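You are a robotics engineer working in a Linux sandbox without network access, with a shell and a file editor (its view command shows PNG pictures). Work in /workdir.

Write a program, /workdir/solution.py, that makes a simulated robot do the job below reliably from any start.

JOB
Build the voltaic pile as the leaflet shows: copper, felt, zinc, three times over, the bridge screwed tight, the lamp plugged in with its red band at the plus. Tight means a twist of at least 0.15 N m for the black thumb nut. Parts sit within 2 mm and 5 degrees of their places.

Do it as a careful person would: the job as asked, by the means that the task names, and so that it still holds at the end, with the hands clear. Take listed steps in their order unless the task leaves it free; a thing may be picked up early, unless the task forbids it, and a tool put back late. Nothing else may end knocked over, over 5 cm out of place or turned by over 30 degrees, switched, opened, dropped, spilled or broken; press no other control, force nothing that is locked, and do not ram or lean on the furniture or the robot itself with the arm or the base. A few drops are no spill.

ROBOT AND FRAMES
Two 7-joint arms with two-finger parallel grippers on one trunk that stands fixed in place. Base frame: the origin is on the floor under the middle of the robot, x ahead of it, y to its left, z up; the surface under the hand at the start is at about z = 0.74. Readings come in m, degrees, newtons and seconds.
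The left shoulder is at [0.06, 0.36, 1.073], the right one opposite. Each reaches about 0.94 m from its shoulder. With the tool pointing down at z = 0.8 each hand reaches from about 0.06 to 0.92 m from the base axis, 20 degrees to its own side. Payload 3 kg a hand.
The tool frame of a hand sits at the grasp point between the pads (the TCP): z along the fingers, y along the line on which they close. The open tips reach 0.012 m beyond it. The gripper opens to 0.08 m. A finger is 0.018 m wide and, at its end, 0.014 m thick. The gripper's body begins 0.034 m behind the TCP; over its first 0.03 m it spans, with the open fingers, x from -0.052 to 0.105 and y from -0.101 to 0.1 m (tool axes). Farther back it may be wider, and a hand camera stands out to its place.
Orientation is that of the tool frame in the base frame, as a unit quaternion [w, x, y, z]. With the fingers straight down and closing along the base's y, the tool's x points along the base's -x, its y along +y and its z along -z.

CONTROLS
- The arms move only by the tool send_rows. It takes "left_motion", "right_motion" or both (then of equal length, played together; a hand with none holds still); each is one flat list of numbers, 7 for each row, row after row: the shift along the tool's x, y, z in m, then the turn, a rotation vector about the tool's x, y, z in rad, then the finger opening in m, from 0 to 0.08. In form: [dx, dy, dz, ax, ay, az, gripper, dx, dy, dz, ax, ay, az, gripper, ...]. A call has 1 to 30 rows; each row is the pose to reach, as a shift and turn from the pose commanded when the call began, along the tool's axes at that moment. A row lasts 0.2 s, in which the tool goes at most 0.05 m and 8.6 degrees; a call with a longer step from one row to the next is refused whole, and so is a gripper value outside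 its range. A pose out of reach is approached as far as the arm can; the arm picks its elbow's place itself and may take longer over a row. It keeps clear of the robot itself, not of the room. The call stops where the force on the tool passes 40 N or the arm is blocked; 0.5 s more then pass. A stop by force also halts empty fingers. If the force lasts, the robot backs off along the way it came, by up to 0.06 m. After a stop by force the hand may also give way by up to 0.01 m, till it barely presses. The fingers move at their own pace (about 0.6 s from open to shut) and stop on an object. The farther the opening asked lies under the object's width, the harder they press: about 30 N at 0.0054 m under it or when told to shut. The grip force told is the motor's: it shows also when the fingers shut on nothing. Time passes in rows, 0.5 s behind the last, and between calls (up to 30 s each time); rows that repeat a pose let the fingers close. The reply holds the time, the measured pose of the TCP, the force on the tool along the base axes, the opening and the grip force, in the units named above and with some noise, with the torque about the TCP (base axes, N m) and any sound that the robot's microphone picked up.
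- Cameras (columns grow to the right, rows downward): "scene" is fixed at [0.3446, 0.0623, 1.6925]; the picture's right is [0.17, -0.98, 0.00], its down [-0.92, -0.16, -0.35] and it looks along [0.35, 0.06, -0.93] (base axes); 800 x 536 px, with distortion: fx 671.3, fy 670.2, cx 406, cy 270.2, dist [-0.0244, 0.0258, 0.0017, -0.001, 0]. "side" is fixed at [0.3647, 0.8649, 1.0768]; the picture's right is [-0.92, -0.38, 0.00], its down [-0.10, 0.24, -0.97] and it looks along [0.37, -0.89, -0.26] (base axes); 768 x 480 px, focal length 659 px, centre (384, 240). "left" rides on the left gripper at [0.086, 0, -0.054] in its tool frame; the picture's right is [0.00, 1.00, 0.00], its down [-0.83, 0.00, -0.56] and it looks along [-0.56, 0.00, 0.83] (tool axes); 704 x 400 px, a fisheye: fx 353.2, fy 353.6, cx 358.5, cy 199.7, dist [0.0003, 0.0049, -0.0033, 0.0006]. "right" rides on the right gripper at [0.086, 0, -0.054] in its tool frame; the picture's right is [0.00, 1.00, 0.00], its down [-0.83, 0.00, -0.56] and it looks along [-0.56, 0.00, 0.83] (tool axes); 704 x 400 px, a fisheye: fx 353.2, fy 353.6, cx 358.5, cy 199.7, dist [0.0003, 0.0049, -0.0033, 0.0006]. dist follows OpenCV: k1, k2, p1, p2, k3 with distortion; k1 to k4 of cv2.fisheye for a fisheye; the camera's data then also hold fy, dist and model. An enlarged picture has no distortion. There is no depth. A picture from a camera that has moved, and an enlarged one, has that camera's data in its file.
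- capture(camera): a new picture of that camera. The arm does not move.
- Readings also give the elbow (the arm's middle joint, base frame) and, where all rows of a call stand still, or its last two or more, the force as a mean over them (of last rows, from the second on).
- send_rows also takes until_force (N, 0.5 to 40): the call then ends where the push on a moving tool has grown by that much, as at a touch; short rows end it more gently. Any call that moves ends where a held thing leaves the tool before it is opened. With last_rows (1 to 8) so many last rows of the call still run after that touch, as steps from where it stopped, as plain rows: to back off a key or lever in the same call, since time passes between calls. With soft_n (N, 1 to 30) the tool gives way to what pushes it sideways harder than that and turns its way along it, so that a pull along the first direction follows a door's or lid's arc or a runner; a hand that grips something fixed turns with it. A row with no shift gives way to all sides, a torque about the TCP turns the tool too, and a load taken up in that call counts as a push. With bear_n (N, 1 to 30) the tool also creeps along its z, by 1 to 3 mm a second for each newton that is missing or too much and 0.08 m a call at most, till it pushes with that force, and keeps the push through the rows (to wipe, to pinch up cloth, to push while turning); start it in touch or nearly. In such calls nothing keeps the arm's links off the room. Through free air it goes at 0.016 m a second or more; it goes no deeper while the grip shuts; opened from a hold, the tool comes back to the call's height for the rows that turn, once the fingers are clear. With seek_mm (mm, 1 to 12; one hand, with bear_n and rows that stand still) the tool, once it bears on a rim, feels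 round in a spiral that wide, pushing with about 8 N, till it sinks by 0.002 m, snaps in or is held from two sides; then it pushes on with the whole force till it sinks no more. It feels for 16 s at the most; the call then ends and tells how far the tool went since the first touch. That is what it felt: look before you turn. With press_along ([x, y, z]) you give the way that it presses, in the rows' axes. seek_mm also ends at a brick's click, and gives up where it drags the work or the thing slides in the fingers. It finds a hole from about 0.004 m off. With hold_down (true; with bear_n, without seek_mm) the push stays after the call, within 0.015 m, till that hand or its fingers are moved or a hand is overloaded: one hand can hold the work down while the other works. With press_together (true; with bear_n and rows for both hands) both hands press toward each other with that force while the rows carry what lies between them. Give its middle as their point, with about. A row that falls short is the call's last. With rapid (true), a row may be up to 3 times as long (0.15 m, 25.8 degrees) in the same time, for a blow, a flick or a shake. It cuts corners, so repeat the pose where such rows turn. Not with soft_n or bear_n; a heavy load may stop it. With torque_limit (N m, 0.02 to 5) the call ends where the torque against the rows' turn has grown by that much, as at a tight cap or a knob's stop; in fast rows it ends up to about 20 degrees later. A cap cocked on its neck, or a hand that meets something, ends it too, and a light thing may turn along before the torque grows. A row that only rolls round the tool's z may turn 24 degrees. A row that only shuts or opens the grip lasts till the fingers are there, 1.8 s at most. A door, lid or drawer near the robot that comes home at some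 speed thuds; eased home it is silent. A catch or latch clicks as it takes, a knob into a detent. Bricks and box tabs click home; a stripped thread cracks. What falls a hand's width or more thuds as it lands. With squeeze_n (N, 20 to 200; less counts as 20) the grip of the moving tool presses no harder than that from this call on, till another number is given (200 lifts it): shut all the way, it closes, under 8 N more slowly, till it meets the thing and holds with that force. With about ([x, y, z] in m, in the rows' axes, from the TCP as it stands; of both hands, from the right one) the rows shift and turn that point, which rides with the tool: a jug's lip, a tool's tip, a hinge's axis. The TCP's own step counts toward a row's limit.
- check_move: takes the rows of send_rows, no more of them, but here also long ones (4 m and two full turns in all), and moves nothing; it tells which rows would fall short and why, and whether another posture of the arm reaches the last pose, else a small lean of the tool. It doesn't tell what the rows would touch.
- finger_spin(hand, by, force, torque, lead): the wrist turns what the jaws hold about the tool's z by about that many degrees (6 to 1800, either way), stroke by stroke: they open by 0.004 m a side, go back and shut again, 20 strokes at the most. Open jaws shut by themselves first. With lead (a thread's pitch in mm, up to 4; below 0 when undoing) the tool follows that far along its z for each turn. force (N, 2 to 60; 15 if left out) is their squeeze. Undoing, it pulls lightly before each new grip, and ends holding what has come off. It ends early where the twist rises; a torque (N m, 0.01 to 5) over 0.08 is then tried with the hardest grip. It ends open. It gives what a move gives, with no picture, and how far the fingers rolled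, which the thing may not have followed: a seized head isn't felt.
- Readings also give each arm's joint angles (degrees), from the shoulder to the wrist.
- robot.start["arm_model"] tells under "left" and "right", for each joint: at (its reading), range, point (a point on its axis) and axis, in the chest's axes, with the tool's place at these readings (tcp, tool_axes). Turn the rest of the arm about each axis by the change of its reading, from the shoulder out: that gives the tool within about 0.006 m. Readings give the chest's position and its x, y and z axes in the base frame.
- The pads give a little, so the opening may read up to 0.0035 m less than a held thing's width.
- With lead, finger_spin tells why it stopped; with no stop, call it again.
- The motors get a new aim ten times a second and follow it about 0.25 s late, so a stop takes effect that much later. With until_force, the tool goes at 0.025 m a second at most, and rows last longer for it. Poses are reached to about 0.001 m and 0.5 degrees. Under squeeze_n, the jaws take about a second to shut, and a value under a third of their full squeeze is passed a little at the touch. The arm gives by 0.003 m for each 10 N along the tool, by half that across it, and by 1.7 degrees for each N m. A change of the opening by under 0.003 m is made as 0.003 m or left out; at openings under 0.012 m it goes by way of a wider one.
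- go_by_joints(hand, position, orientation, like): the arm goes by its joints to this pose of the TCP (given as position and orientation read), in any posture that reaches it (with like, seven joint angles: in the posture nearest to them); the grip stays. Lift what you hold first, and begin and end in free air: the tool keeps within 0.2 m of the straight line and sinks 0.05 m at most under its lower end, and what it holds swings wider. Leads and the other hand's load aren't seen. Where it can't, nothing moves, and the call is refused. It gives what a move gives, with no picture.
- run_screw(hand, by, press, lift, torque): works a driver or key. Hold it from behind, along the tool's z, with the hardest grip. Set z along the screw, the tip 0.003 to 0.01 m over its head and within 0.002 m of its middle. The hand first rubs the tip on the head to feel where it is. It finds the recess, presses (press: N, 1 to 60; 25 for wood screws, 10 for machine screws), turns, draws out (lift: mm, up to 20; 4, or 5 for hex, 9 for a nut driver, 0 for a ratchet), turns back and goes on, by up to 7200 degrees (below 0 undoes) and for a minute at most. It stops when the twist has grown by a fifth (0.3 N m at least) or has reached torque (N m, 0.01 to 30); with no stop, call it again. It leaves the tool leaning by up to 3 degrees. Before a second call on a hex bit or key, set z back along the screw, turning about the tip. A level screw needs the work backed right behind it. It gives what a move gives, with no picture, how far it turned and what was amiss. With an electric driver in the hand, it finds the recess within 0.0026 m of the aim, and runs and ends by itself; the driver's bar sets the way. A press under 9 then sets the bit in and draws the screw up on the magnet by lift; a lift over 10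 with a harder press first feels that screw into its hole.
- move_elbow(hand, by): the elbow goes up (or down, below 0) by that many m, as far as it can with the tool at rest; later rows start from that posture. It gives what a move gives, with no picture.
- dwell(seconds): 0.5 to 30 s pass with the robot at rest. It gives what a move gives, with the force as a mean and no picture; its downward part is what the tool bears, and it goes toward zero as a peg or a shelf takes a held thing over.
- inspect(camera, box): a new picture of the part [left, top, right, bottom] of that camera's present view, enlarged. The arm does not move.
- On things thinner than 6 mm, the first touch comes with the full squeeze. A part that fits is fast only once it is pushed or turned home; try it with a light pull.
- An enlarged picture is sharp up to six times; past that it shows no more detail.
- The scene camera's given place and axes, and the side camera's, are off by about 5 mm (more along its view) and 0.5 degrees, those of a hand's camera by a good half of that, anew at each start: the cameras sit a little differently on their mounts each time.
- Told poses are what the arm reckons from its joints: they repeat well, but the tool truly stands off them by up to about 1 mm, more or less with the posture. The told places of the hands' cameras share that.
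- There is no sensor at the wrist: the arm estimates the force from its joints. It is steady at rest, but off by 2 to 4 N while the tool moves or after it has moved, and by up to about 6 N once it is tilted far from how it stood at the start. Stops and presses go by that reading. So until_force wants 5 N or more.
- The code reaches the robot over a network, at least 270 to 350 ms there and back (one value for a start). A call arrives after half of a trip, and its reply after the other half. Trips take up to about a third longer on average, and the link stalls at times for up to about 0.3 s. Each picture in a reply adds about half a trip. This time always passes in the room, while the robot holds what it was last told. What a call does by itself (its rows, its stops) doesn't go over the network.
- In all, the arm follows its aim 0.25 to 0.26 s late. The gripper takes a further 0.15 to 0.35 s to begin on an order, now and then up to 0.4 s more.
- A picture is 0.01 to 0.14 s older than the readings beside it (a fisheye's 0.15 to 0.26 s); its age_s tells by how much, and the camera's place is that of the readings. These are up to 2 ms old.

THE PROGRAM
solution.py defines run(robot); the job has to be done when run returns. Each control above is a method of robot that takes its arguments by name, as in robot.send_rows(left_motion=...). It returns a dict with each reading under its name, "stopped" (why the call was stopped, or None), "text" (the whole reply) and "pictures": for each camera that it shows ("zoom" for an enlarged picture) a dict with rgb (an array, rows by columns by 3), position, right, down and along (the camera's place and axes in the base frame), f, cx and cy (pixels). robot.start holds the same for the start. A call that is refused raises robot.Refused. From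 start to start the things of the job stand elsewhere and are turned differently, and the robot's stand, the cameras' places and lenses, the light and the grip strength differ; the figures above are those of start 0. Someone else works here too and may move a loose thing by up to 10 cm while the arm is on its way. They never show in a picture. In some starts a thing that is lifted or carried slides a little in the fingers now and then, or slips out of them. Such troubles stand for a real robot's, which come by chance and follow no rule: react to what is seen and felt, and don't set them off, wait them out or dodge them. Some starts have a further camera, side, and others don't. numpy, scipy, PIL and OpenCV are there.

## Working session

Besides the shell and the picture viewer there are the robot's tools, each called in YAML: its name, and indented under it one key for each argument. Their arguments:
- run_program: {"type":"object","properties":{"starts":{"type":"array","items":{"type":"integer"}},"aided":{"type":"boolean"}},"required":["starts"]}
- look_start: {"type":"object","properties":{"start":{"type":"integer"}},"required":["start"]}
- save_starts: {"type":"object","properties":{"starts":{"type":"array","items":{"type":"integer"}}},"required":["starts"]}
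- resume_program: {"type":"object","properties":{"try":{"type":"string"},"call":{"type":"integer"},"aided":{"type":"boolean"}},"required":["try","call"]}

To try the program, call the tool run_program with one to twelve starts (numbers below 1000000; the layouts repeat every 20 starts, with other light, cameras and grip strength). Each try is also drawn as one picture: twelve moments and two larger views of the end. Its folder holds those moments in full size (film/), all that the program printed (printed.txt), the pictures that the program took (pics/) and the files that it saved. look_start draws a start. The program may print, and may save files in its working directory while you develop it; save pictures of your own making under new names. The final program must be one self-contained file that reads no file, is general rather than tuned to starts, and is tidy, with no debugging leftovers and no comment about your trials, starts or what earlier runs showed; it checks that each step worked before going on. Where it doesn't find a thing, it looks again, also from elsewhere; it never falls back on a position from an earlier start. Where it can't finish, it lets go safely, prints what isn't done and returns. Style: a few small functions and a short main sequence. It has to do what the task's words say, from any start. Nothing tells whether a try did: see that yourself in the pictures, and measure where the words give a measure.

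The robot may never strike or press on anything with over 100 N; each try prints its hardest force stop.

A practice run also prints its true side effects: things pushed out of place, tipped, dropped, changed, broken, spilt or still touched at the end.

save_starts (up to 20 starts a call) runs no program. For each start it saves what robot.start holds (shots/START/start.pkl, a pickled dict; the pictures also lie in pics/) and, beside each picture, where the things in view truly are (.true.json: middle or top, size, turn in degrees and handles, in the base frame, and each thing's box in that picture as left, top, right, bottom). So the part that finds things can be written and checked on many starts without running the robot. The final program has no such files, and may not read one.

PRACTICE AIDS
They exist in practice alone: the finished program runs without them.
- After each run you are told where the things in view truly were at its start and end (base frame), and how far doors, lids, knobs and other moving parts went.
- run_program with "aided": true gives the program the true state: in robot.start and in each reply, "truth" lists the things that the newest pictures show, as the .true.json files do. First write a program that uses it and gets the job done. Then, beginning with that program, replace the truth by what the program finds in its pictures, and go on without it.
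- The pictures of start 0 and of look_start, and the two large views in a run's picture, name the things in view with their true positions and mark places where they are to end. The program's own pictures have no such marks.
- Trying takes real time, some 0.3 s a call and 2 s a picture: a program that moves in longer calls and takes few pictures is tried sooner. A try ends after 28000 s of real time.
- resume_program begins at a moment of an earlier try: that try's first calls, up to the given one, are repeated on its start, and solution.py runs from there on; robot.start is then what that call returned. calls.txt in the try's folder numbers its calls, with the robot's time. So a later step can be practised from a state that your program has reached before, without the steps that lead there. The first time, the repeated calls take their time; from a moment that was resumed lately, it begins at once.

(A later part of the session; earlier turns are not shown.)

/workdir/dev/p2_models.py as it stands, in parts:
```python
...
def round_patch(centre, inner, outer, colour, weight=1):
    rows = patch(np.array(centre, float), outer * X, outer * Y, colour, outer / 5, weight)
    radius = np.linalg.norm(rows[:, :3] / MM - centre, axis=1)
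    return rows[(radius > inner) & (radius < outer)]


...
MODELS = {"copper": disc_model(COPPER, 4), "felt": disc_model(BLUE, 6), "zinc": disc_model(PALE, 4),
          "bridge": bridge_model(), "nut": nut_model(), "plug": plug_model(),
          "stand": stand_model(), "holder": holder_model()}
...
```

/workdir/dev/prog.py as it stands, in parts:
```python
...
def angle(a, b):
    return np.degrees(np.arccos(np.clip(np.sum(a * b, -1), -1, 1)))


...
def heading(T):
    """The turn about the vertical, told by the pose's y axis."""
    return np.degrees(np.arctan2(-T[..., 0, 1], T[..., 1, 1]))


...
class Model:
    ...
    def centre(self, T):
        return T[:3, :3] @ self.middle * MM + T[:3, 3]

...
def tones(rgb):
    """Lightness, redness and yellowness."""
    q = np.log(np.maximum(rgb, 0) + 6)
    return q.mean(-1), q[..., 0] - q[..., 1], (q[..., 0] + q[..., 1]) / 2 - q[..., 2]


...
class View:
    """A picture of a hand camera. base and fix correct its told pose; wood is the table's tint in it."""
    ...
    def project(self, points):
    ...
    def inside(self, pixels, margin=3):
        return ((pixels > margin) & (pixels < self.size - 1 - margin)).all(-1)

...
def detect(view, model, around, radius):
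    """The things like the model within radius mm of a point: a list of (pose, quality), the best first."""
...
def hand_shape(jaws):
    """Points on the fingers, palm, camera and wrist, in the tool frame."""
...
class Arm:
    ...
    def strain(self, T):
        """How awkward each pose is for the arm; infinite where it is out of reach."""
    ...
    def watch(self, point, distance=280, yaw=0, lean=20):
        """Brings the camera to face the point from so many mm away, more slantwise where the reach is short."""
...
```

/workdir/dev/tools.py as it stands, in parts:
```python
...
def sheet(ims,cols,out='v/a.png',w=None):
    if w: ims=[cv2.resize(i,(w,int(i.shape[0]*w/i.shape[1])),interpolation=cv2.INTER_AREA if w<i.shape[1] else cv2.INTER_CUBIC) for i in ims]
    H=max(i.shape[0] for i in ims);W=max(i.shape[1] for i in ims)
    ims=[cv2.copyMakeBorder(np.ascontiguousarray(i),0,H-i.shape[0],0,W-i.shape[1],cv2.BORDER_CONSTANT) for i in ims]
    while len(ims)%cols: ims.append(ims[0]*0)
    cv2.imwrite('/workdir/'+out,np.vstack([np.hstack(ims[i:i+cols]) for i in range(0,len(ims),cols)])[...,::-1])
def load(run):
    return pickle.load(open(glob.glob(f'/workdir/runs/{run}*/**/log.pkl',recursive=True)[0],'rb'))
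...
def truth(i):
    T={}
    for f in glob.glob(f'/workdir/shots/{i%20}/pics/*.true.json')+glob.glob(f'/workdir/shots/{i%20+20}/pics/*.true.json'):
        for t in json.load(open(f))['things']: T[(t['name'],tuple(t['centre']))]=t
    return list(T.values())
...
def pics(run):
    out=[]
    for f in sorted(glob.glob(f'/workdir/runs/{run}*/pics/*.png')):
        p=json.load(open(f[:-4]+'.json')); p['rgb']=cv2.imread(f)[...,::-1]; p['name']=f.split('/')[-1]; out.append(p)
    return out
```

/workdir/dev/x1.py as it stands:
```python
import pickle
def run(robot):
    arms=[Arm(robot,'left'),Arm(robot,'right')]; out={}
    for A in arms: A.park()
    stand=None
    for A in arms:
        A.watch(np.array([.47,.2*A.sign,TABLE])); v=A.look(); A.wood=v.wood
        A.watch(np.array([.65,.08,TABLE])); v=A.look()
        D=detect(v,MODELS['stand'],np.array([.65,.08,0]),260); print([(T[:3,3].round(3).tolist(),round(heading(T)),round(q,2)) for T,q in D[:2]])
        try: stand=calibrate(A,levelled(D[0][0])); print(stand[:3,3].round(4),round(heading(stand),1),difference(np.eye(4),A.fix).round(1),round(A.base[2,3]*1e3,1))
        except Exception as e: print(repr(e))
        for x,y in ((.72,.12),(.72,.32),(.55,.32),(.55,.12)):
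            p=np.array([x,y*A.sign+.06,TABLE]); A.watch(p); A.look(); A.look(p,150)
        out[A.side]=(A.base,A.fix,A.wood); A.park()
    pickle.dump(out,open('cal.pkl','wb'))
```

run_program:
  starts: [7,9,12]
  aided: true

```text
start 7: the program crashed; ended at 0 s after 0 calls; force stops 0; side effects: none; picture: runs/023_start7/film.png
truly, at the start (base frame, m): pile stand middle [0.746, -0.031, 0.78], turned 46.0 degrees; copper disc middle [0.794, 0.27, 0.759], turned -81.0 degrees; felt disc middle [0.652, 0.247, 0.76], turned -81.0 degrees; zinc disc middle [0.675, -0.223, 0.759], turned -94.0 degrees; copper disc middle [0.664, 0.172, 0.759], turned -81.0 degrees; felt disc middle [0.818, -0.233, 0.76], turned -94.0 degrees; zinc disc middle [0.735, 0.184, 0.759], turned -81.0 degrees; copper disc middle [0.746, -0.228, 0.759], turned -94.0 degrees; felt disc middle [0.806, 0.195, 0.76], turned -81.0 degrees; zinc disc middle [0.723, 0.259, 0.759], turned -81.0 degrees; brass bridge middle [0.792, -0.299, 0.759], turned -4.0 degrees; black thumb nut middle [0.778, -0.362, 0.755], turned 174.0 degrees; black thumb nut middle [0.728, -0.349, 0.755], turned -94.0 degrees; lamp plug middle [0.606, -0.344, 0.751], turned 180.0 degrees; disc board middle [0.729, 0.221, 0.75], turned -81.0 degrees; fittings board middle [0.743, -0.281, 0.753], turned -94.0 degrees
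truly, at the end (base frame, m): pile stand middle [0.746, -0.031, 0.78], turned 46.0 degrees; copper disc middle [0.794, 0.27, 0.759], turned -81.0 degrees; felt disc middle [0.652, 0.247, 0.76], turned -81.0 degrees; zinc disc middle [0.675, -0.223, 0.759], turned -94.0 degrees; copper disc middle [0.664, 0.172, 0.759], turned -81.0 degrees; felt disc middle [0.818, -0.233, 0.76], turned -94.0 degrees; zinc disc middle [0.735, 0.184, 0.759], turned -81.0 degrees; copper disc middle [0.746, -0.228, 0.759], turned -94.0 degrees; felt disc middle [0.806, 0.195, 0.76], turned -81.0 degrees; zinc disc middle [0.723, 0.259, 0.759], turned -81.0 degrees; brass bridge middle [0.792, -0.299, 0.759], turned -4.0 degrees; black thumb nut middle [0.778, -0.362, 0.755], turned 174.0 degrees; black thumb nut middle [0.728, -0.349, 0.755], turned -94.0 degrees; lamp plug middle [0.606, -0.344, 0.751], turned 180.0 degrees; disc board middle [0.729, 0.221, 0.75], turned -81.0 degrees; fittings board middle [0.743, -0.281, 0.753], turned -94.0 degrees
Traceback (most recent call last):
  File "solution.py", line 257, in <module>
    "bridge": bridge_model(), "nut": nut_model(), "plug": plug_model(),
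              ~~~~~~~~~~~~^^
  File "solution.py", line 203, in bridge_model
    edges = np.vstack([outline(2 * Z, (51, 11, 2), 0.5), rectangle(50.8, 10.8, 3.8, step=4),
                                                         ~~~~~~~~~^^^^^^^^^^^^^^^^^^^^^^^^^
  File "solution.py", line 127, in rectangle
    return np.vstack([line(a, b, colour, back=np.cross(unit(b - a), Z) * far_side, step=gap)
                      ~~~~^^^^^^^^^^^^^^^^^^^^^^^^^^^^^^^^^^^^^^^^^^^^^^^^^^^^^^^^^^^^^^^^^^
  File "solution.py", line 108, in line
    n = max(2, int(np.linalg.norm(b - a) / step))
                   ~~~~~~~~~~~~~~~~~~~~~~^~~~~~
TypeError: unsupported operand type(s) for /: 'float' and 'function'

start 9: the program crashed; ended at 0 s after 0 calls; force stops 0; side effects: none; picture: runs/023_start9/film.png
truly, at the start (base frame, m): pile stand middle [0.738, 0.151, 0.78], turned 144.0 degrees; copper disc middle [0.808, 0.463, 0.759], turned -87.0 degrees; felt disc middle [0.664, 0.455, 0.76], turned -87.0 degrees; zinc disc middle [0.663, -0.022, 0.759], turned -90.0 degrees; copper disc middle [0.668, 0.379, 0.759], turned -87.0 degrees; felt disc middle [0.807, -0.022, 0.76], turned -90.0 degrees; zinc disc middle [0.74, 0.383, 0.759], turned -87.0 degrees; copper disc middle [0.735, -0.022, 0.759], turned -90.0 degrees; felt disc middle [0.811, 0.387, 0.76], turned -87.0 degrees; zinc disc middle [0.736, 0.459, 0.759], turned -87.0 degrees; brass bridge middle [0.785, -0.09, 0.759], turned 0.0 degrees; black thumb nut middle [0.807, -0.129, 0.755], turned 16.0 degrees; black thumb nut middle [0.707, -0.111, 0.755], turned 12.0 degrees; lamp plug middle [0.581, -0.066, 0.75], turned -168.0 degrees; fittings board middle [0.735, -0.075, 0.753], turned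 -90.0 degrees
truly, at the end (base frame, m): pile stand middle [0.738, 0.151, 0.78], turned 144.0 degrees; copper disc middle [0.808, 0.463, 0.759], turned -87.0 degrees; felt disc middle [0.664, 0.455, 0.76], turned -87.0 degrees; zinc disc middle [0.663, -0.022, 0.759], turned -90.0 degrees; copper disc middle [0.668, 0.379, 0.759], turned -87.0 degrees; felt disc middle [0.807, -0.022, 0.76], turned -90.0 degrees; zinc disc middle [0.74, 0.383, 0.759], turned -87.0 degrees; copper disc middle [0.735, -0.022, 0.759], turned -90.0 degrees; felt disc middle [0.811, 0.387, 0.76], turned -87.0 degrees; zinc disc middle [0.736, 0.459, 0.759], turned -87.0 degrees; brass bridge middle [0.785, -0.09, 0.759], turned 0.0 degrees; black thumb nut middle [0.807, -0.129, 0.755], turned 16.0 degrees; black thumb nut middle [0.707, -0.111, 0.755], turned 12.0 degrees; lamp plug middle [0.581, -0.066, 0.75], turned -168.0 degrees; fittings board middle [0.735, -0.075, 0.753], turned -90.0 degrees
Traceback (most recent call last):
  File "solution.py", line 257, in <module>
    "bridge": bridge_model(), "nut": nut_model(), "plug": plug_model(),
              ~~~~~~~~~~~~^^
  File "solution.py", line 203, in bridge_model
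    edges = np.vstack([outline(2 * Z, (51, 11, 2), 0.5), rectangle(50.8, 10.8, 3.8, step=4),
                                                         ~~~~~~~~~^^^^^^^^^^^^^^^^^^^^^^^^^
  File "solution.py", line 127, in rectangle
    return np.vstack([line(a, b, colour, back=np.cross(unit(b - a), Z) * far_side, step=gap)
                      ~~~~^^^^^^^^^^^^^^^^^^^^^^^^^^^^^^^^^^^^^^^^^^^^^^^^^^^^^^^^^^^^^^^^^^
  File "solution.py", line 108, in line
    n = max(2, int(np.linalg.norm(b - a) / step))
                   ~~~~~~~~~~~~~~~~~~~~~~^~~~~~
TypeError: unsupported operand type(s) for /: 'float' and 'function'

start 12: the program crashed; ended at 0 s after 0 calls; force stops 0; side effects: none; picture: runs/023_start12/film.png
truly, at the start (base frame, m): pile stand middle [0.648, 0.018, 0.78], turned -164.0 degrees; copper disc middle [0.799, 0.294, 0.759], turned -82.0 degrees; felt disc middle [0.656, 0.274, 0.76], turned -82.0 degrees; zinc disc middle [0.663, -0.171, 0.759], turned -91.0 degrees; copper disc middle [0.667, 0.199, 0.759], turned -82.0 degrees; felt disc middle [0.807, -0.172, 0.76], turned -90.0 degrees; zinc disc middle [0.738, 0.209, 0.759], turned -82.0 degrees; copper disc middle [0.735, -0.172, 0.759], turned -90.0 degrees; felt disc middle [0.809, 0.218, 0.76], turned -82.0 degrees; zinc disc middle [0.728, 0.284, 0.759], turned -82.0 degrees; brass bridge middle [0.785, -0.24, 0.759], turned 0.0 degrees; black thumb nut middle [0.832, -0.29, 0.755], turned -121.0 degrees; black thumb nut middle [0.756, -0.295, 0.755], turned 116.0 degrees; lamp plug middle [0.642, -0.205, 0.758], turned 58.0 degrees; disc board middle [0.733, 0.246, 0.75], turned -82.0 degrees; fittings board middle [0.735, -0.225, 0.753], turned -90.0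 degrees
truly, at the end (base frame, m): pile stand middle [0.648, 0.018, 0.78], turned -164.0 degrees; copper disc middle [0.799, 0.294, 0.759], turned -82.0 degrees; felt disc middle [0.656, 0.274, 0.76], turned -82.0 degrees; zinc disc middle [0.663, -0.171, 0.759], turned -91.0 degrees; copper disc middle [0.667, 0.199, 0.759], turned -82.0 degrees; felt disc middle [0.807, -0.172, 0.76], turned -90.0 degrees; zinc disc middle [0.738, 0.209, 0.759], turned -82.0 degrees; copper disc middle [0.735, -0.172, 0.759], turned -90.0 degrees; felt disc middle [0.809, 0.218, 0.76], turned -82.0 degrees; zinc disc middle [0.728, 0.284, 0.759], turned -82.0 degrees; brass bridge middle [0.785, -0.24, 0.759], turned 0.0 degrees; black thumb nut middle [0.832, -0.29, 0.755], turned -121.0 degrees; black thumb nut middle [0.756, -0.295, 0.755], turned 116.0 degrees; lamp plug middle [0.642, -0.205, 0.758], turned 58.0 degrees; disc board middle [0.733, 0.246, 0.75], turned -82.0 degrees; fittings board middle [0.735, -0.225, 0.753], turned -90.0 degrees
Traceback (most recent call last):
  File "solution.py", line 257, in <module>
    "bridge": bridge_model(), "nut": nut_model(), "plug": plug_model(),
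              ~~~~~~~~~~~~^^
  File "solution.py", line 203, in bridge_model
    edges = np.vstack([outline(2 * Z, (51, 11, 2), 0.5), rectangle(50.8, 10.8, 3.8, step=4),
                                                         ~~~~~~~~~^^^^^^^^^^^^^^^^^^^^^^^^^
  File "solution.py", line 127, in rectangle
    return np.vstack([line(a, b, colour, back=np.cross(unit(b - a), Z) * far_side, step=gap)
                      ~~~~^^^^^^^^^^^^^^^^^^^^^^^^^^^^^^^^^^^^^^^^^^^^^^^^^^^^^^^^^^^^^^^^^^
  File "solution.py", line 108, in line
    n = max(2, int(np.linalg.norm(b - a) / step))
                   ~~~~~~~~~~~~~~~~~~~~~~^~~~~~
TypeError: unsupported operand type(s) for /: 'float' and 'function'
```

```bash
cd /workdir/dev; sed -i 's/step=gap/step=step/g; s/outer \/ 5, weight/outer \/ 5, weight/' p2_models.py; grep -n "gap" p2_models.py; cat > mk.sh <<'E'
#!/bin/bash
cd /workdir/dev; cat p[1-9]_*.py > prog.py
if [ -n "$1" ]; then cat prog.py "$@" > ../solution.py; fi
cd ..; python3 -B -c "import solution" && python3 -m pyflakes solution.py 2>/dev/null | head; echo built
E
./mk.sh x1.py; python3 - <<'E'
import pickle,numpy as np,prog as P
s=pickle.load(open('../shots/7/start.pkl','rb'))
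class R: start=s
A=P.Arm(R,'left'); A.travel=lambda T: print(T[:3,3].round(3),P.heading(T).round(),P.angle(T[:3,2],-P.Z).round(),A.strain(T))
for p in ((.47,.2),(.65,.08),(.746,-.031),(.72,.38)): A.watch(np.array([*p,.74]))
for d,y,l in ((244, 0, 0), (222, -60, 0), (240, 0, 30), (233, 30, -10), (220, 60, 25)): A.watch(np.array([.746,-.031,.76]),d,y-20,l)
v=A.seen if 0 else P.View(s['pictures']['left']); print([(T[:3,3].round(3),P.heading(T),q) for T,q in P.detect(v,P.MODELS['stand'],np.array([.65,.08,0]),260)],len(P.hand_shape(50)))
E
```

```text
built
[0.502 0.187 0.938] -21.0 20.0 0.8661757604988541
[0.681 0.065 0.938] -25.0 20.0 0.8660050883865952
[ 0.727 -0.021  0.94 ] -30.0 4.0 0.7147429981034465
[0.754 0.38  0.938] 2.0 20.0 0.8660011294111505
[ 0.733 -0.016  0.926] -50.0 0.0 0.041801917192969607
[ 0.749 -0.021  0.906] -110.0 0.0 0.7710205705922417
[ 0.721 -0.043  0.921] -47.0 10.0 0.253914189584445
[ 0.706 -0.017  0.911] -20.0 10.0 0.4234863693249331
[0.756 0.002 0.9  ] 9.0 16.0 1.374094391121178
[(array([ 0.745, -0.03 ,  0.76 ]), np.float64(46.08319893678564), np.float64(0.40417035347664115))] 498
```

run_program:
  starts: [7,9,12,17]
  aided: true

```text
start 7: the program ran to its end; ended at 98 s after 56 calls; force stops 0; side effects: none; picture: runs/024_start7/film.png
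truly, at the start (base frame, m): pile stand middle [0.746, -0.031, 0.78], turned 46.0 degrees; copper disc middle [0.794, 0.27, 0.759], turned -81.0 degrees; felt disc middle [0.652, 0.247, 0.76], turned -81.0 degrees; zinc disc middle [0.675, -0.223, 0.759], turned -94.0 degrees; copper disc middle [0.664, 0.172, 0.759], turned -81.0 degrees; felt disc middle [0.818, -0.233, 0.76], turned -94.0 degrees; zinc disc middle [0.735, 0.184, 0.759], turned -81.0 degrees; copper disc middle [0.746, -0.228, 0.759], turned -94.0 degrees; felt disc middle [0.806, 0.195, 0.76], turned -81.0 degrees; zinc disc middle [0.723, 0.259, 0.759], turned -81.0 degrees; brass bridge middle [0.792, -0.299, 0.759], turned -4.0 degrees; black thumb nut middle [0.778, -0.362, 0.755], turned 174.0 degrees; black thumb nut middle [0.728, -0.349, 0.755], turned -94.0 degrees; lamp plug middle [0.606, -0.344, 0.751], turned 180.0 degrees; disc board middle [0.729, 0.221, 0.75], turned -81.0 degrees; fittings board middle [0.743, -0.281, 0.753], turned -94.0 degrees
truly, at the end (base frame, m): pile stand middle [0.746, -0.031, 0.78], turned 46.0 degrees; copper disc middle [0.794, 0.27, 0.759], turned -81.0 degrees; felt disc middle [0.652, 0.247, 0.76], turned -81.0 degrees; zinc disc middle [0.675, -0.223, 0.759], turned -94.0 degrees; copper disc middle [0.664, 0.172, 0.759], turned -81.0 degrees; felt disc middle [0.818, -0.233, 0.76], turned -94.0 degrees; zinc disc middle [0.735, 0.184, 0.759], turned -81.0 degrees; copper disc middle [0.746, -0.228, 0.759], turned -94.0 degrees; felt disc middle [0.806, 0.195, 0.76], turned -81.0 degrees; zinc disc middle [0.723, 0.259, 0.759], turned -81.0 degrees; brass bridge middle [0.792, -0.299, 0.759], turned -4.0 degrees; black thumb nut middle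 [0.778, -0.362, 0.755], turned 174.0 degrees; black thumb nut middle [0.728, -0.349, 0.755], turned -94.0 degrees; lamp plug middle [0.606, -0.344, 0.751], turned 180.0 degrees; orange t-shirt middle [0.689, 0.547, 0.771], its own corners (two of the hem, then the upper outer ends) [[0.721, 0.558, 0.749], [0.695, 0.565, 0.741], [0.631, 0.633, 0.741], [0.716, 0.447, 0.742]], the middle of its top edge [0.645, 0.53, 0.742], 21% lying open
[([0.745, -0.03, 0.76], 46, np.float64(0.5))]
[ 0.7462 -0.0299  0.76  ] 45.9 [ 0.8  1.3 -0.5  0.1 -0.1  0.2] -0.7
[([0.742, -0.029, 0.76], 46, np.float64(0.63))]
[ 0.7465 -0.0315  0.76  ] 46.1 [-3.9  0.8  2.  -0.1 -0.  -0.1] 0.6

start 9: the program ran to its end; ended at 102 s after 56 calls; force stops 0; side effects: none; picture: runs/024_start9/film.png
truly, at the start (base frame, m): pile stand middle [0.738, 0.151, 0.78], turned 144.0 degrees; copper disc middle [0.808, 0.463, 0.759], turned -87.0 degrees; felt disc middle [0.664, 0.455, 0.76], turned -87.0 degrees; zinc disc middle [0.663, -0.022, 0.759], turned -90.0 degrees; copper disc middle [0.668, 0.379, 0.759], turned -87.0 degrees; felt disc middle [0.807, -0.022, 0.76], turned -90.0 degrees; zinc disc middle [0.74, 0.383, 0.759], turned -87.0 degrees; copper disc middle [0.735, -0.022, 0.759], turned -90.0 degrees; felt disc middle [0.811, 0.387, 0.76], turned -87.0 degrees; zinc disc middle [0.736, 0.459, 0.759], turned -87.0 degrees; brass bridge middle [0.785, -0.09, 0.759], turned 0.0 degrees; black thumb nut middle [0.807, -0.129, 0.755], turned 16.0 degrees; black thumb nut middle [0.707, -0.111, 0.755], turned 12.0 degrees; lamp plug middle [0.581, -0.066, 0.75], turned -168.0 degrees; fittings board middle [0.735, -0.075, 0.753], turned -90.0 degrees
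truly, at the end (base frame, m): pile stand middle [0.738, 0.151, 0.78], turned 144.0 degrees; copper disc middle [0.808, 0.463, 0.759], turned -87.0 degrees; felt disc middle [0.664, 0.455, 0.76], turned -87.0 degrees; zinc disc middle [0.663, -0.022, 0.759], turned -90.0 degrees; copper disc middle [0.668, 0.379, 0.759], turned -87.0 degrees; felt disc middle [0.807, -0.022, 0.76], turned -90.0 degrees; zinc disc middle [0.74, 0.383, 0.759], turned -87.0 degrees; copper disc middle [0.735, -0.022, 0.759], turned -90.0 degrees; felt disc middle [0.811, 0.387, 0.76], turned -87.0 degrees; zinc disc middle [0.736, 0.459, 0.759], turned -87.0 degrees; brass bridge middle [0.785, -0.09, 0.759], turned 0.0 degrees; black thumb nut middle [0.807, -0.129, 0.755], turned 16.0 degrees; black thumb nut middle [0.707, -0.111, 0.755], turned 12.0 degrees; lamp plug middle [0.581, -0.066, 0.75], turned -168.0 degrees; disc board middle [0.738, 0.421, 0.75], turned -87.0 degrees
[([0.737, 0.149, 0.758], 144, np.float64(0.45))]
[0.7381 0.1526 0.76  ] 143.6 [ 2.8 -1.5 -2.1 -0.1  0.1  0.1] 0.3
[([0.738, 0.157, 0.758], 144, np.float64(0.56))]
[0.7391 0.1515 0.76  ] 143.5 [-4.8 -2.5 -1.8 -0.  -0.2  0.4] 0.2

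start 12: the program ran to its end; ended at 98 s after 56 calls; force stops 0; side effects: none; picture: runs/024_start12/film.png
truly, at the start (base frame, m): pile stand middle [0.648, 0.018, 0.78], turned -164.0 degrees; copper disc middle [0.799, 0.294, 0.759], turned -82.0 degrees; felt disc middle [0.656, 0.274, 0.76], turned -82.0 degrees; zinc disc middle [0.663, -0.171, 0.759], turned -91.0 degrees; copper disc middle [0.667, 0.199, 0.759], turned -82.0 degrees; felt disc middle [0.807, -0.172, 0.76], turned -90.0 degrees; zinc disc middle [0.738, 0.209, 0.759], turned -82.0 degrees; copper disc middle [0.735, -0.172, 0.759], turned -90.0 degrees; felt disc middle [0.809, 0.218, 0.76], turned -82.0 degrees; zinc disc middle [0.728, 0.284, 0.759], turned -82.0 degrees; brass bridge middle [0.785, -0.24, 0.759], turned 0.0 degrees; black thumb nut middle [0.832, -0.29, 0.755], turned -121.0 degrees; black thumb nut middle [0.756, -0.295, 0.755], turned 116.0 degrees; lamp plug middle [0.642, -0.205, 0.758], turned 58.0 degrees; disc board middle [0.733, 0.246, 0.75], turned -82.0 degrees; fittings board middle [0.735, -0.225, 0.753], turned -90.0 degrees
truly, at the end (base frame, m): pile stand middle [0.648, 0.018, 0.78], turned -164.0 degrees; copper disc middle [0.799, 0.294, 0.759], turned -82.0 degrees; felt disc middle [0.656, 0.274, 0.76], turned -82.0 degrees; zinc disc middle [0.663, -0.171, 0.759], turned -91.0 degrees; copper disc middle [0.667, 0.199, 0.759], turned -82.0 degrees; felt disc middle [0.807, -0.172, 0.76], turned -90.0 degrees; zinc disc middle [0.738, 0.209, 0.759], turned -82.0 degrees; copper disc middle [0.735, -0.172, 0.759], turned -90.0 degrees; felt disc middle [0.809, 0.218, 0.76], turned -82.0 degrees; zinc disc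 middle [0.728, 0.284, 0.759], turned -82.0 degrees; brass bridge middle [0.785, -0.24, 0.759], turned 0.0 degrees; black thumb nut middle [0.832, -0.29, 0.755], turned -121.0 degrees; black thumb nut middle [0.756, -0.295, 0.755], turned 116.0 degrees; lamp plug middle [0.642, -0.205, 0.758], turned 58.0 degrees; orange t-shirt middle [0.689, 0.597, 0.771], its own corners (two of the hem, then the upper outer ends) [[0.721, 0.608, 0.749], [0.695, 0.615, 0.741], [0.631, 0.683, 0.741], [0.716, 0.497, 0.742]], the middle of its top edge [0.645, 0.58, 0.742], 21% lying open
[([0.645, 0.022, 0.759], -164, np.float64(0.6))]
[0.6481 0.0189 0.76  ] -163.4 [-1.3  3.4 -0.2 -0.1 -0.1 -0.1] -0.4
[([0.646, 0.02, 0.761], -164, np.float64(0.5))]
[0.6479 0.0199 0.76  ] -163.6 [-0.7  0.4  3.3 -0.  -0.2  0.2] 0.4

start 17: the program ran to its end; ended at 102 s after 56 calls; force stops 0; side effects: none; picture: runs/024_start17/film.png
truly, at the start (base frame, m): pile stand middle [0.552, 0.097, 0.78], turned 161.0 degrees; copper disc middle [0.718, 0.335, 0.759], turned -92.0 degrees; felt disc middle [0.574, 0.341, 0.76], turned -92.0 degrees; zinc disc middle [0.576, -0.125, 0.759], turned -91.0 degrees; copper disc middle [0.571, 0.265, 0.759], turned -92.0 degrees; felt disc middle [0.719, -0.128, 0.76], turned -91.0 degrees; zinc disc middle [0.643, 0.262, 0.759], turned -92.0 degrees; copper disc middle [0.648, -0.127, 0.759], turned -91.0 degrees; felt disc middle [0.715, 0.259, 0.76], turned -92.0 degrees; zinc disc middle [0.646, 0.338, 0.759], turned -92.0 degrees; brass bridge middle [0.696, -0.195, 0.759], turned -1.0 degrees; black thumb nut middle [0.693, -0.243, 0.755], turned 46.0 degrees; black thumb nut middle [0.635, -0.248, 0.755], turned -91.0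 degrees; lamp plug middle [0.52, -0.238, 0.755], turned 179.0 degrees; fittings board middle [0.647, -0.18, 0.753], turned -91.0 degrees; disc board middle [0.645, 0.3, 0.75], turned -92.0 degrees
truly, at the end (base frame, m): pile stand middle [0.552, 0.097, 0.78], turned 161.0 degrees; copper disc middle [0.718, 0.335, 0.759], turned -92.0 degrees; felt disc middle [0.574, 0.341, 0.76], turned -92.0 degrees; zinc disc middle [0.576, -0.125, 0.759], turned -91.0 degrees; copper disc middle [0.571, 0.265, 0.759], turned -92.0 degrees; felt disc middle [0.719, -0.128, 0.76], turned -91.0 degrees; zinc disc middle [0.643, 0.262, 0.759], turned -92.0 degrees; copper disc middle [0.648, -0.127, 0.759], turned -91.0 degrees; felt disc middle [0.715, 0.259, 0.76], turned -92.0 degrees; zinc disc middle [0.646, 0.338, 0.759], turned -92.0 degrees; brass bridge middle [0.696, -0.195, 0.759], turned -1.0 degrees; black thumb nut middle [0.693, -0.243, 0.755], turned 46.0 degrees; black thumb nut middle [0.635, -0.248, 0.755], turned -91.0 degrees; lamp plug middle [0.52, -0.238, 0.755], turned 179.0 degrees; orange t-shirt middle [0.589, 0.647, 0.771], its own corners (two of the hem, then the upper outer ends) [[0.621, 0.658, 0.749], [0.595, 0.665, 0.741], [0.531, 0.733, 0.741], [0.616, 0.547, 0.742]], the middle of its top edge [0.545, 0.63, 0.742], 21% lying open; disc board middle [0.645, 0.3, 0.75], turned -92.0 degrees
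[([0.551, 0.1, 0.759], 161, np.float64(0.58))]
[0.5528 0.0975 0.76  ] 161.0 [-1.9  2.2 -1.4 -0.   0.1 -0.2] -0.7
[([0.552, 0.096, 0.76], 161, np.float64(0.7))]
[0.5529 0.0958 0.76  ] 160.7 [-1.4 -1.5 -0.3 -0.4  0.  -0. ] 0.2
```

```bash
cd /workdir/dev; ls ../runs/024_start7/pics | grep png | tr '\n' ' '; cat > ev2.py <<'E'
import sys,time,collections,os
from tools import *
import prog as P
from prog import np
KN={'copper':'copper disc','felt':'felt disc','zinc':'zinc disc','bridge':'brass bridge','nut':'black thumb nut','plug':'lamp plug'}
good=collections.defaultdict(list);bad=collections.defaultdict(list);tm=collections.Counter()
kinds=sys.argv[2:] or KN; ims=[]
for d in sorted(glob.glob(f'../runs/{sys.argv[1]}*')):
    i=int(d.split('start')[1]); TT=truth(i); cal=pickle.load(open(d+'/cal.pkl','rb')); ps=pics(d.split('/')[-1]); ps=[p for p in ps if not p['name'].startswith('000')]
    for h,off in(('left',7),('right',22)):
      for n,(x,y) in enumerate(((.72,.12),(.72,.32),(.55,.32),(.55,.12))):
       c0=np.array([x,y*(1 if h=='left' else -1)+.06,.74])
       for z in (0,1):
        v=P.View(ps[off+2*n+z],*cal[h]); ims.append(ps[off+2*n+z]['rgb'])
        for k in kinds:
            t0=time.time();D=P.detect(v,P.MODELS[k],c0,150);tm[k,z]+=time.time()-t0
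            tr=[np.array(t['centre']) for t in TT if t['name']==KN[k]]
            used=set()
            for T,q in D:
                c=P.MODELS[k].centre(T); dd=[np.hypot(*(c-t)[:2]) for t in tr]
                if min(dd)<.012: good[k,z].append(q); used.add(int(np.argmin(dd)))
                else: bad[k,z].append((round(q,2),i,h[0],n,c.round(2).tolist()))
            for j,t in enumerate(tr):
                if j not in used and np.hypot(*(t-c0)[:2])<.13 and v.inside(v.project(t),25): print('MISS',i,h,n,z,k,t,v.project(t).round())
np.set_printoptions(suppress=True,precision=2)
for k in product(kinds,(0,1)) if 0 else [(k,z) for k in kinds for z in (0,1)]: print(k,len(good[k]),np.percentile(good[k] or [0],[0,5,20,50,100]),'t',round(tm[k],1),'bad',len(bad[k]),[(float(a),*b) for a,*b in sorted(bad[k])[::-1][:3]])
sheet(ims[1::2][:16],4,w=450)
E
export OMP_NUM_THREADS=1; python3 ev2.py 024
```

```text
000_left.png 000_right.png 000_scene.png 000_side.png 005_left.png 008_left.png 010_zoom.png 013_zoom.png 015_zoom.png 018_zoom.png 020_zoom.png 023_left.png 024_zoom.png 026_left.png 027_zoom.png 030_left.png 031_zoom.png 033_left.png 034_zoom.png 038_right.png 041_right.png 043_zoom.png 046_zoom.png 048_zoom.png 051_zoom.png 053_zoom.png 056_right.png 057_zoom.png 059_right.png 060_zoom.png 063_right.png 064_zoom.png 066_right.png 067_zoom.png MISS 17 right 0 1 copper [ 0.647 -0.127  0.759] [277.  98.]
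MISS 17 right 1 0 bridge [ 0.696 -0.196  0.759] [450. 132.]
MISS 17 right 1 0 nut [ 0.693 -0.243  0.755] [389. 117.]
MISS 17 right 1 0 nut [ 0.635 -0.248  0.755] [394.  40.]
MISS 17 right 1 1 bridge [ 0.696 -0.196  0.759] [505. 300.]
MISS 17 right 1 1 nut [ 0.693 -0.243  0.755] [400. 276.]
MISS 17 right 1 1 nut [ 0.635 -0.248  0.755] [412. 134.]
MISS 17 right 2 0 nut [ 0.635 -0.248  0.755] [355. 254.]
MISS 17 right 2 1 nut [ 0.635 -0.248  0.755] [341. 505.]
MISS 17 right 3 0 copper [ 0.647 -0.127  0.759] [226. 211.]
MISS 17 right 3 0 zinc [ 0.575 -0.125  0.759] [268. 134.]
MISS 17 right 3 1 copper [ 0.647 -0.127  0.759] [124. 434.]
MISS 17 right 3 1 zinc [ 0.575 -0.125  0.759] [200. 303.]
MISS 9 left 1 0 copper [0.808 0.463 0.759] [452. 261.]
MISS 9 left 1 0 copper [0.668 0.379 0.759] [354.  80.]
MISS 9 left 1 0 zinc [0.739 0.383 0.759] [357. 176.]
MISS 9 left 1 0 zinc [0.735 0.459 0.759] [456. 174.]
MISS 9 left 1 1 copper [0.668 0.379 0.759] [357. 212.]
MISS 9 left 1 1 copper [0.807 0.463 0.759] [524. 520.]
MISS 9 left 1 1 zinc [0.739 0.383 0.759] [362. 377.]
MISS 9 left 1 1 zinc [0.735 0.459 0.759] [530. 373.]
MISS 9 left 2 0 copper [0.668 0.379 0.759] [347. 292.]
MISS 9 left 2 1 copper [0.668 0.379 0.759] [344. 573.]
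('copper', 0) 21 [0.56 0.69 0.77 0.83 1.  ] t 1.1 bad 5 [(0.38, 7, 'l', 1, [0.66, 0.48, 0.74]), (0.37, 7, 'l', 2, [0.62, 0.49, 0.76]), (0.35, 7, 'l', 1, [0.73, 0.47, 0.74])]
('copper', 1) 22 [0.53 0.56 0.78 0.87 1.  ] t 1.2 bad 8 [(0.39, 7, 'l', 2, [0.63, 0.5, 0.74]), (0.39, 7, 'l', 1, [0.64, 0.49, 0.76]), (0.35, 12, 'l', 1, [0.73, 0.51, 0.75])]
('felt', 0) 21 [0.74 0.76 0.81 0.87 0.95] t 0.9 bad 0 []
('felt', 1) 22 [0.5  0.75 0.82 0.9  0.93] t 0.9 bad 0 []
('zinc', 0) 23 [0.75 0.76 0.79 0.88 0.98] t 2.1 bad 25 [(0.42, 17, 'l', 0, [0.8, 0.3, 0.76]), (0.38, 17, 'l', 0, [0.81, 0.26, 0.74]), (0.34, 17, 'l', 1, [0.79, 0.38, 0.76])]
('zinc', 1) 23 [0.75 0.77 0.81 0.86 0.95] t 1.8 bad 14 [(0.44, 17, 'l', 0, [0.8, 0.3, 0.76]), (0.36, 17, 'l', 1, [0.8, 0.39, 0.75]), (0.3, 17, 'l', 0, [0.8, 0.25, 0.76])]
('bridge', 0) 6 [0.71 0.72 0.74 0.82 0.86] t 1.0 bad 0 []
('bridge', 1) 6 [0.81 0.81 0.82 0.89 0.97] t 1.1 bad 2 [(0.22, 12, 'l', 0, [0.69, -0.0, 0.75]), (0.15, 17, 'l', 0, [0.59, 0.05, 0.76])]
('nut', 0) 11 [0.51 0.51 0.54 0.58 0.75] t 2.3 bad 41 [(0.36, 12, 'l', 0, [0.64, 0.07, 0.76]), (0.33, 17, 'l', 0, [0.85, 0.13, 0.74]), (0.31, 17, 'l', 0, [0.85, 0.09, 0.75])]
('nut', 1) 11 [0.59 0.62 0.66 0.71 0.81] t 2.2 bad 43 [(0.38, 17, 'l', 0, [0.84, 0.13, 0.76]), (0.29, 12, 'l', 3, [0.64, 0.07, 0.75]), (0.28, 17, 'l', 0, [0.84, 0.1, 0.76])]
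('plug', 0) 10 [0.21 0.23 0.29 0.47 0.84] t 10.7 bad 26 [(0.28, 17, 'l', 0, [0.79, 0.26, 0.77]), (0.27, 17, 'l', 1, [0.82, 0.3, 0.76]), (0.27, 17, 'l', 0, [0.83, 0.21, 0.76])]
('plug', 1) 11 [0.25 0.25 0.26 0.64 0.92] t 9.3 bad 13 [(0.26, 17, 'l', 0, [0.79, 0.26, 0.77]), (0.23, 17, 'l', 0, [0.82, 0.19, 0.76]), (0.22, 17, 'l', 1, [0.81, 0.29, 0.75])]
```

View /workdir/v/a.png

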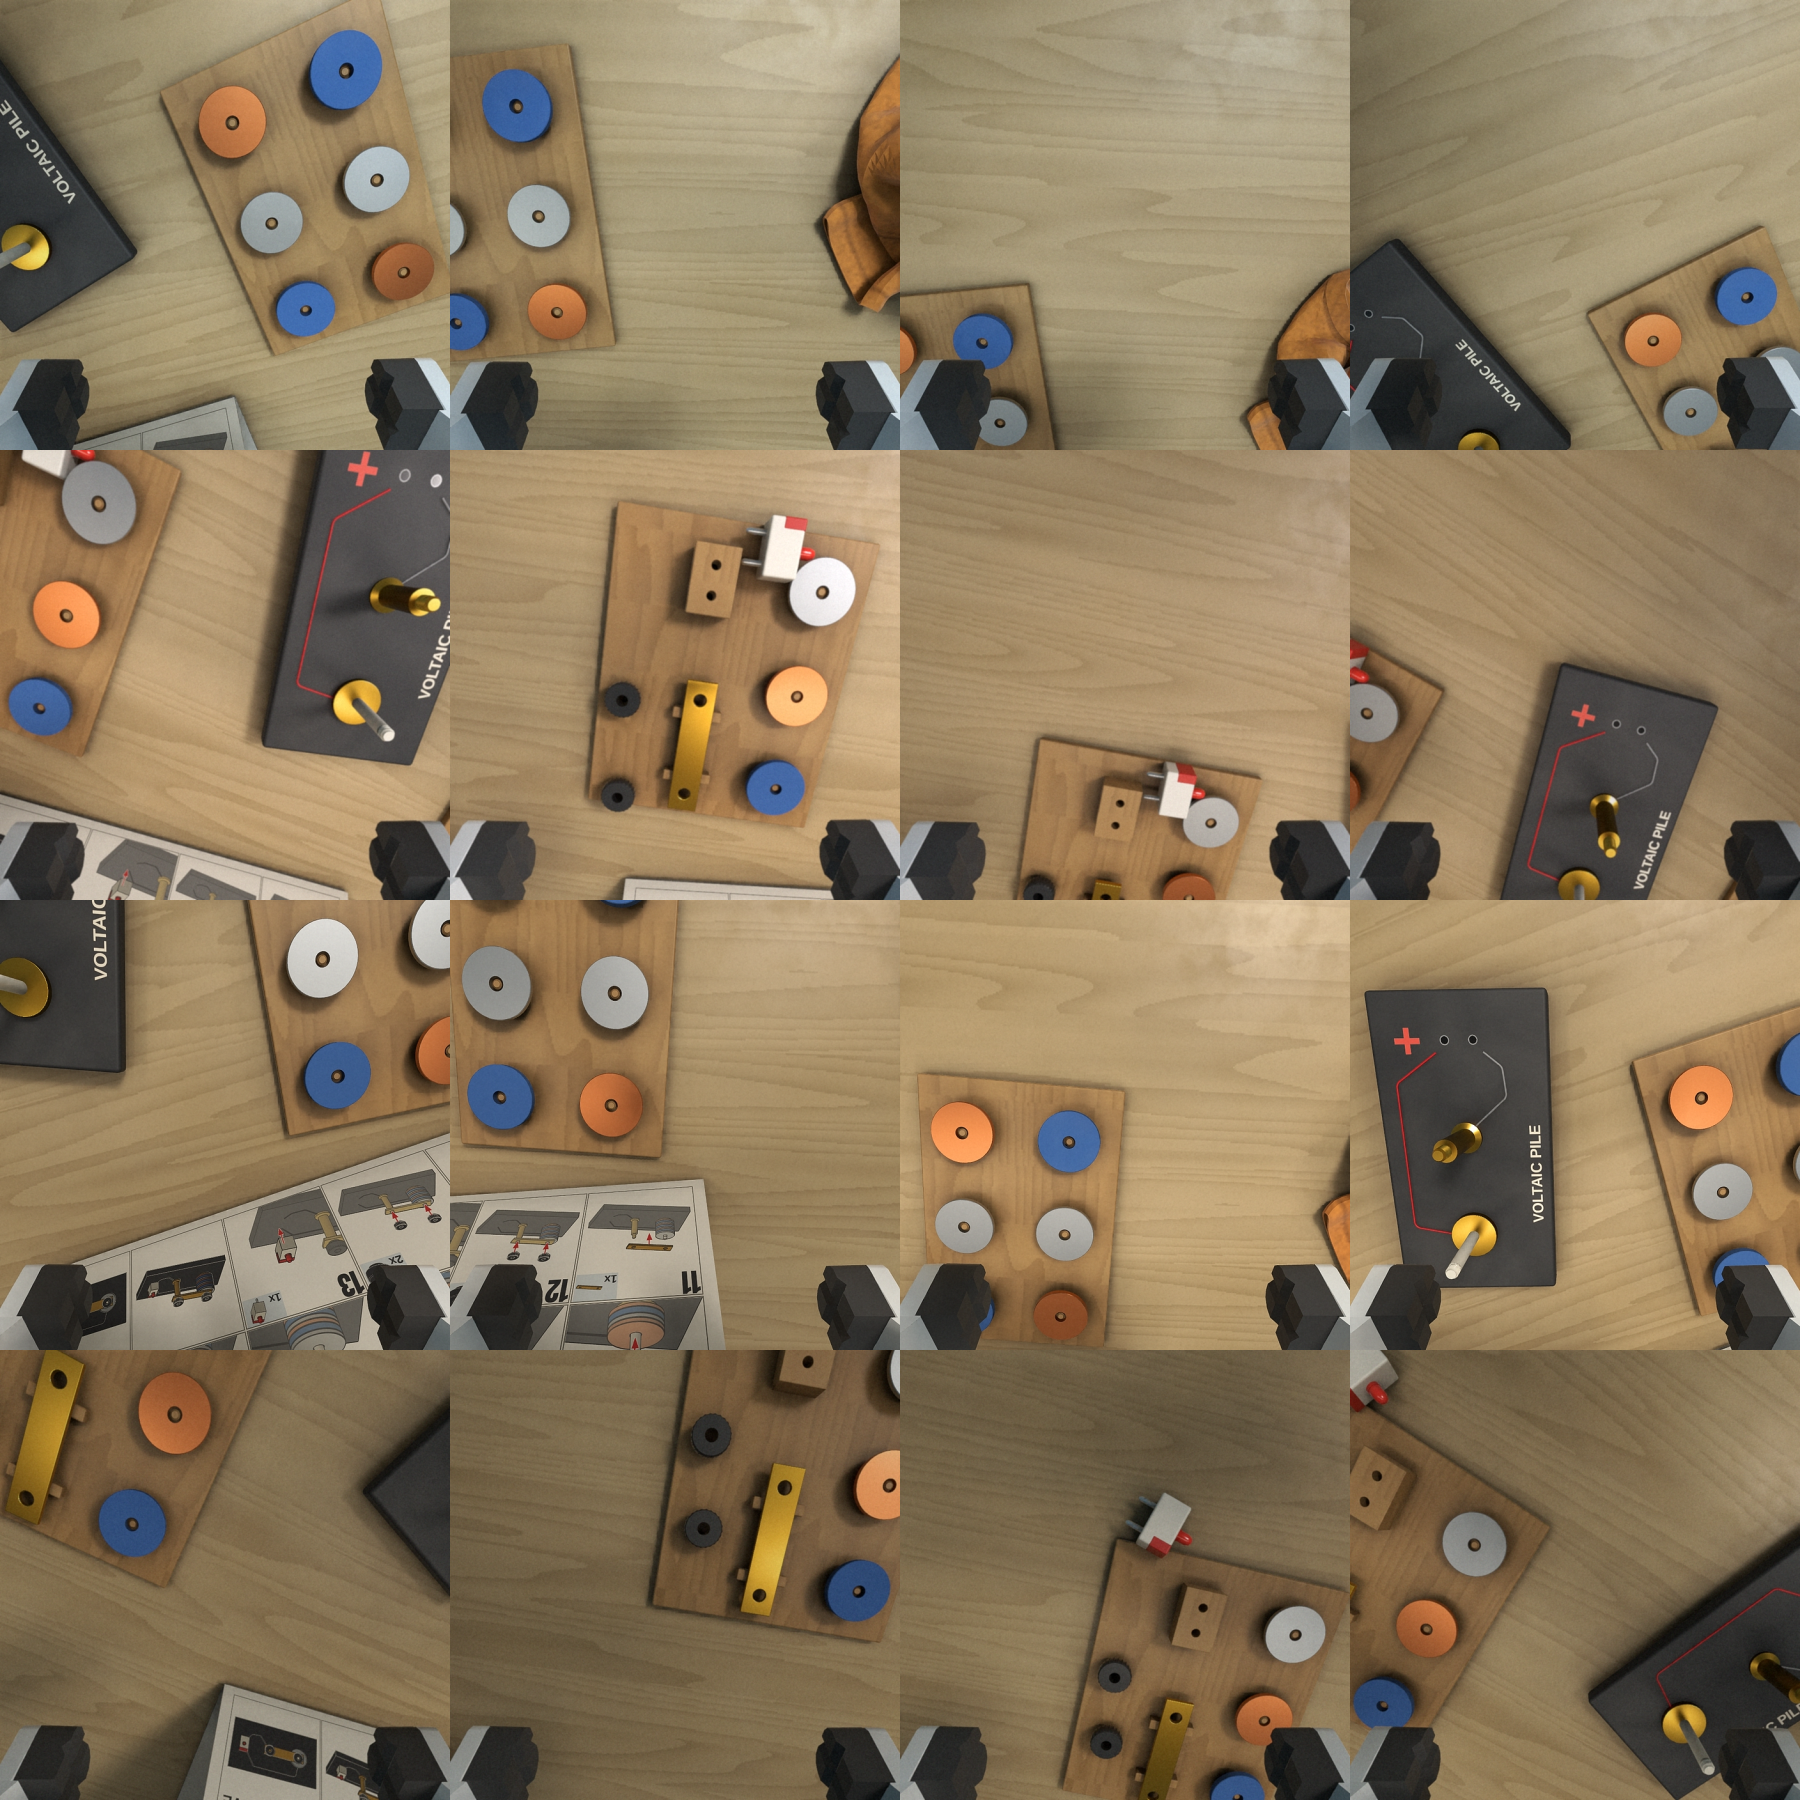

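```bash
cd /workdir/dev; cat > t3.py <<'E'
from tools import *
import prog as P
np.set_printoptions(suppress=True,precision=2,linewidth=200)
for i,h,off in((17,'right',22),(9,'left',7),(12,'right',22)):
    d=f'../runs/024_start{i}';cal=pickle.load(open(d+'/cal.pkl','rb')); ps=[p for p in pics(d.split('/')[-1]) if not p['name'].startswith('000')]
    print(i,h,np.array(cal[h][2]))
    for p in ps[off-7:off+8]:
        v=P.View(p); print('  ',p['name'],np.array(v.wood),np.median(P.tones(v.image)[0]).round(2),end='')
    print()
    v=P.View(ps[off+3],*cal[h]); l,r,y=P.tones(v.image)
    for t in truth(i):
        u=v.project(np.array(t['centre'])+[0.009,0.006,0.002]).astype(int)
        if v.inside(u) and 'board' not in t['name']: print(t['name'],np.array([l[u[1],u[0]]-np.median(l),r[u[1],u[0]]-v.wood[0],y[u[1],u[0]]-v.wood[1]]),v.colours[:,u[1],u[0]])
E
python3 t3.py
```

```text
17 right [0.14 0.37]
   039_right.png [0.14 0.37] 4.66   041_right.png [0.15 0.38] 4.57   044_zoom.png [0.14 0.36] 4.52   046_zoom.png [0.03 0.05] 4.41   049_zoom.png [0.15 0.38] 4.56   051_zoom.png [0.13 0.34] 4.57   054_zoom.png [0.14 0.35] 4.55   057_right.png [0.16 0.39] 4.61   058_zoom.png [0.23 0.48] 4.62   060_right.png [0.16 0.39] 4.56   061_zoom.png [0.16 0.4 ] 4.57   064_right.png [0.14 0.37] 4.65   065_zoom.png [0.14 0.37] 4.57   067_right.png [0.15 0.38] 4.67   068_zoom.png [0.15 0.39] 4.63
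felt disc [-0.2  -0.59 -1.06] [0. 0. 1. 0. 0. 0.]
copper disc [0.42 0.27 0.27] [0. 0. 0. 1. 0. 0.]
brass bridge [0.43 0.03 0.61] [0. 0. 0. 0. 1. 0.]
black thumb nut [-0.58 -0.14 -0.29] [1.   0.54 0.   0.   0.   0.  ]
black thumb nut [-0.59 -0.14 -0.34] [1.   0.52 0.   0.   0.   0.  ]
copper disc [0.43 0.26 0.29] [0. 0. 0. 1. 0. 0.]
brass bridge [0.42 0.04 0.61] [0. 0. 0. 0. 1. 0.]
black thumb nut [-0.6  -0.13 -0.32] [1.   0.47 0.   0.   0.   0.  ]
black thumb nut [-0.59 -0.13 -0.33] [1.   0.49 0.   0.   0.   0.  ]
9 left [0.15 0.36]
   005_left.png [0.15 0.36] 4.52   008_left.png [0.15 0.37] 4.31   010_zoom.png [0.03 0.04] 4.16   013_zoom.png [0.14 0.34] 4.09   015_zoom.png [0.04 0.05] 4.36   018_zoom.png [0.04 0.05] 4.29   020_zoom.png [0.15 0.36] 4.17   023_left.png [0.15 0.37] 4.28   024_zoom.png [0.15 0.35] 4.24   026_left.png [0.15 0.37] 4.42   027_zoom.png [0.15 0.37] 4.54   030_left.png [0.15 0.36] 4.55   031_zoom.png [0.14 0.35] 4.62   033_left.png [0.15 0.37] 4.37   034_zoom.png [0.15 0.36] 4.39
copper disc [-0.46  0.42  0.46] [0. 0. 0. 1. 0. 0.]
felt disc [-0.18 -0.59 -1.01] [0. 0. 1. 0. 0. 0.]
copper disc [-0.07  0.38  0.45] [0. 0. 0. 1. 0. 0.]
zinc disc [ 0.03 -0.13 -0.34] [0. 1. 0. 0. 0. 0.]
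felt disc [-0.24 -0.57 -1.02] [0. 0. 1. 0. 0. 0.]
zinc disc [ 0.24 -0.14 -0.35] [0. 1. 0. 0. 0. 0.]
copper disc [-0.42  0.4   0.43] [0. 0. 0. 1. 0. 0.]
copper disc [-0.05  0.36  0.44] [0. 0. 0. 1. 0. 0.]
zinc disc [ 0.04 -0.14 -0.34] [0. 1. 0. 0. 0. 0.]
zinc disc [ 0.25 -0.14 -0.35] [0. 1. 0. 0. 0. 0.]
12 right [0.15 0.35]
   038_right.png [0.15 0.35] 4.94   041_right.png [0.16 0.34] 4.83   043_zoom.png [0.12 0.18] 4.77   046_zoom.png [0.05 0.04] 4.83   048_zoom.png [0.15 0.34] 4.9   051_zoom.png [0.16 0.34] 4.76   053_zoom.png [0.18 0.38] 4.8   056_right.png [0.16 0.36] 4.81   057_zoom.png [0.16 0.35] 4.85   059_right.png [0.16 0.37] 4.85   060_zoom.png [0.16 0.36] 4.94   063_right.png [0.15 0.35] 4.89   064_zoom.png [0.15 0.34] 4.93   066_right.png [0.16 0.35] 4.84   067_zoom.png [0.16 0.36] 4.82
zinc disc [ 0.54 -0.14 -0.34] [0. 1. 0. 0. 0. 0.]
felt disc [-0.21 -0.53 -0.98] [0. 0. 1. 0. 0. 0.]
copper disc [0.31 0.1  0.19] [0.  0.  0.  1.  0.6 0. ]
brass bridge [-0.36  0.18  0.93] [0. 0. 0. 0. 1. 0.]
black thumb nut [-0.88 -0.12 -0.34] [1. 0. 0. 0. 0. 0.]
black thumb nut [-0.93 -0.14 -0.33] [1. 0. 0. 0. 0. 0.]
lamp plug [ 0.57 -0.12 -0.29] [0. 1. 0. 0. 0. 0.]
```

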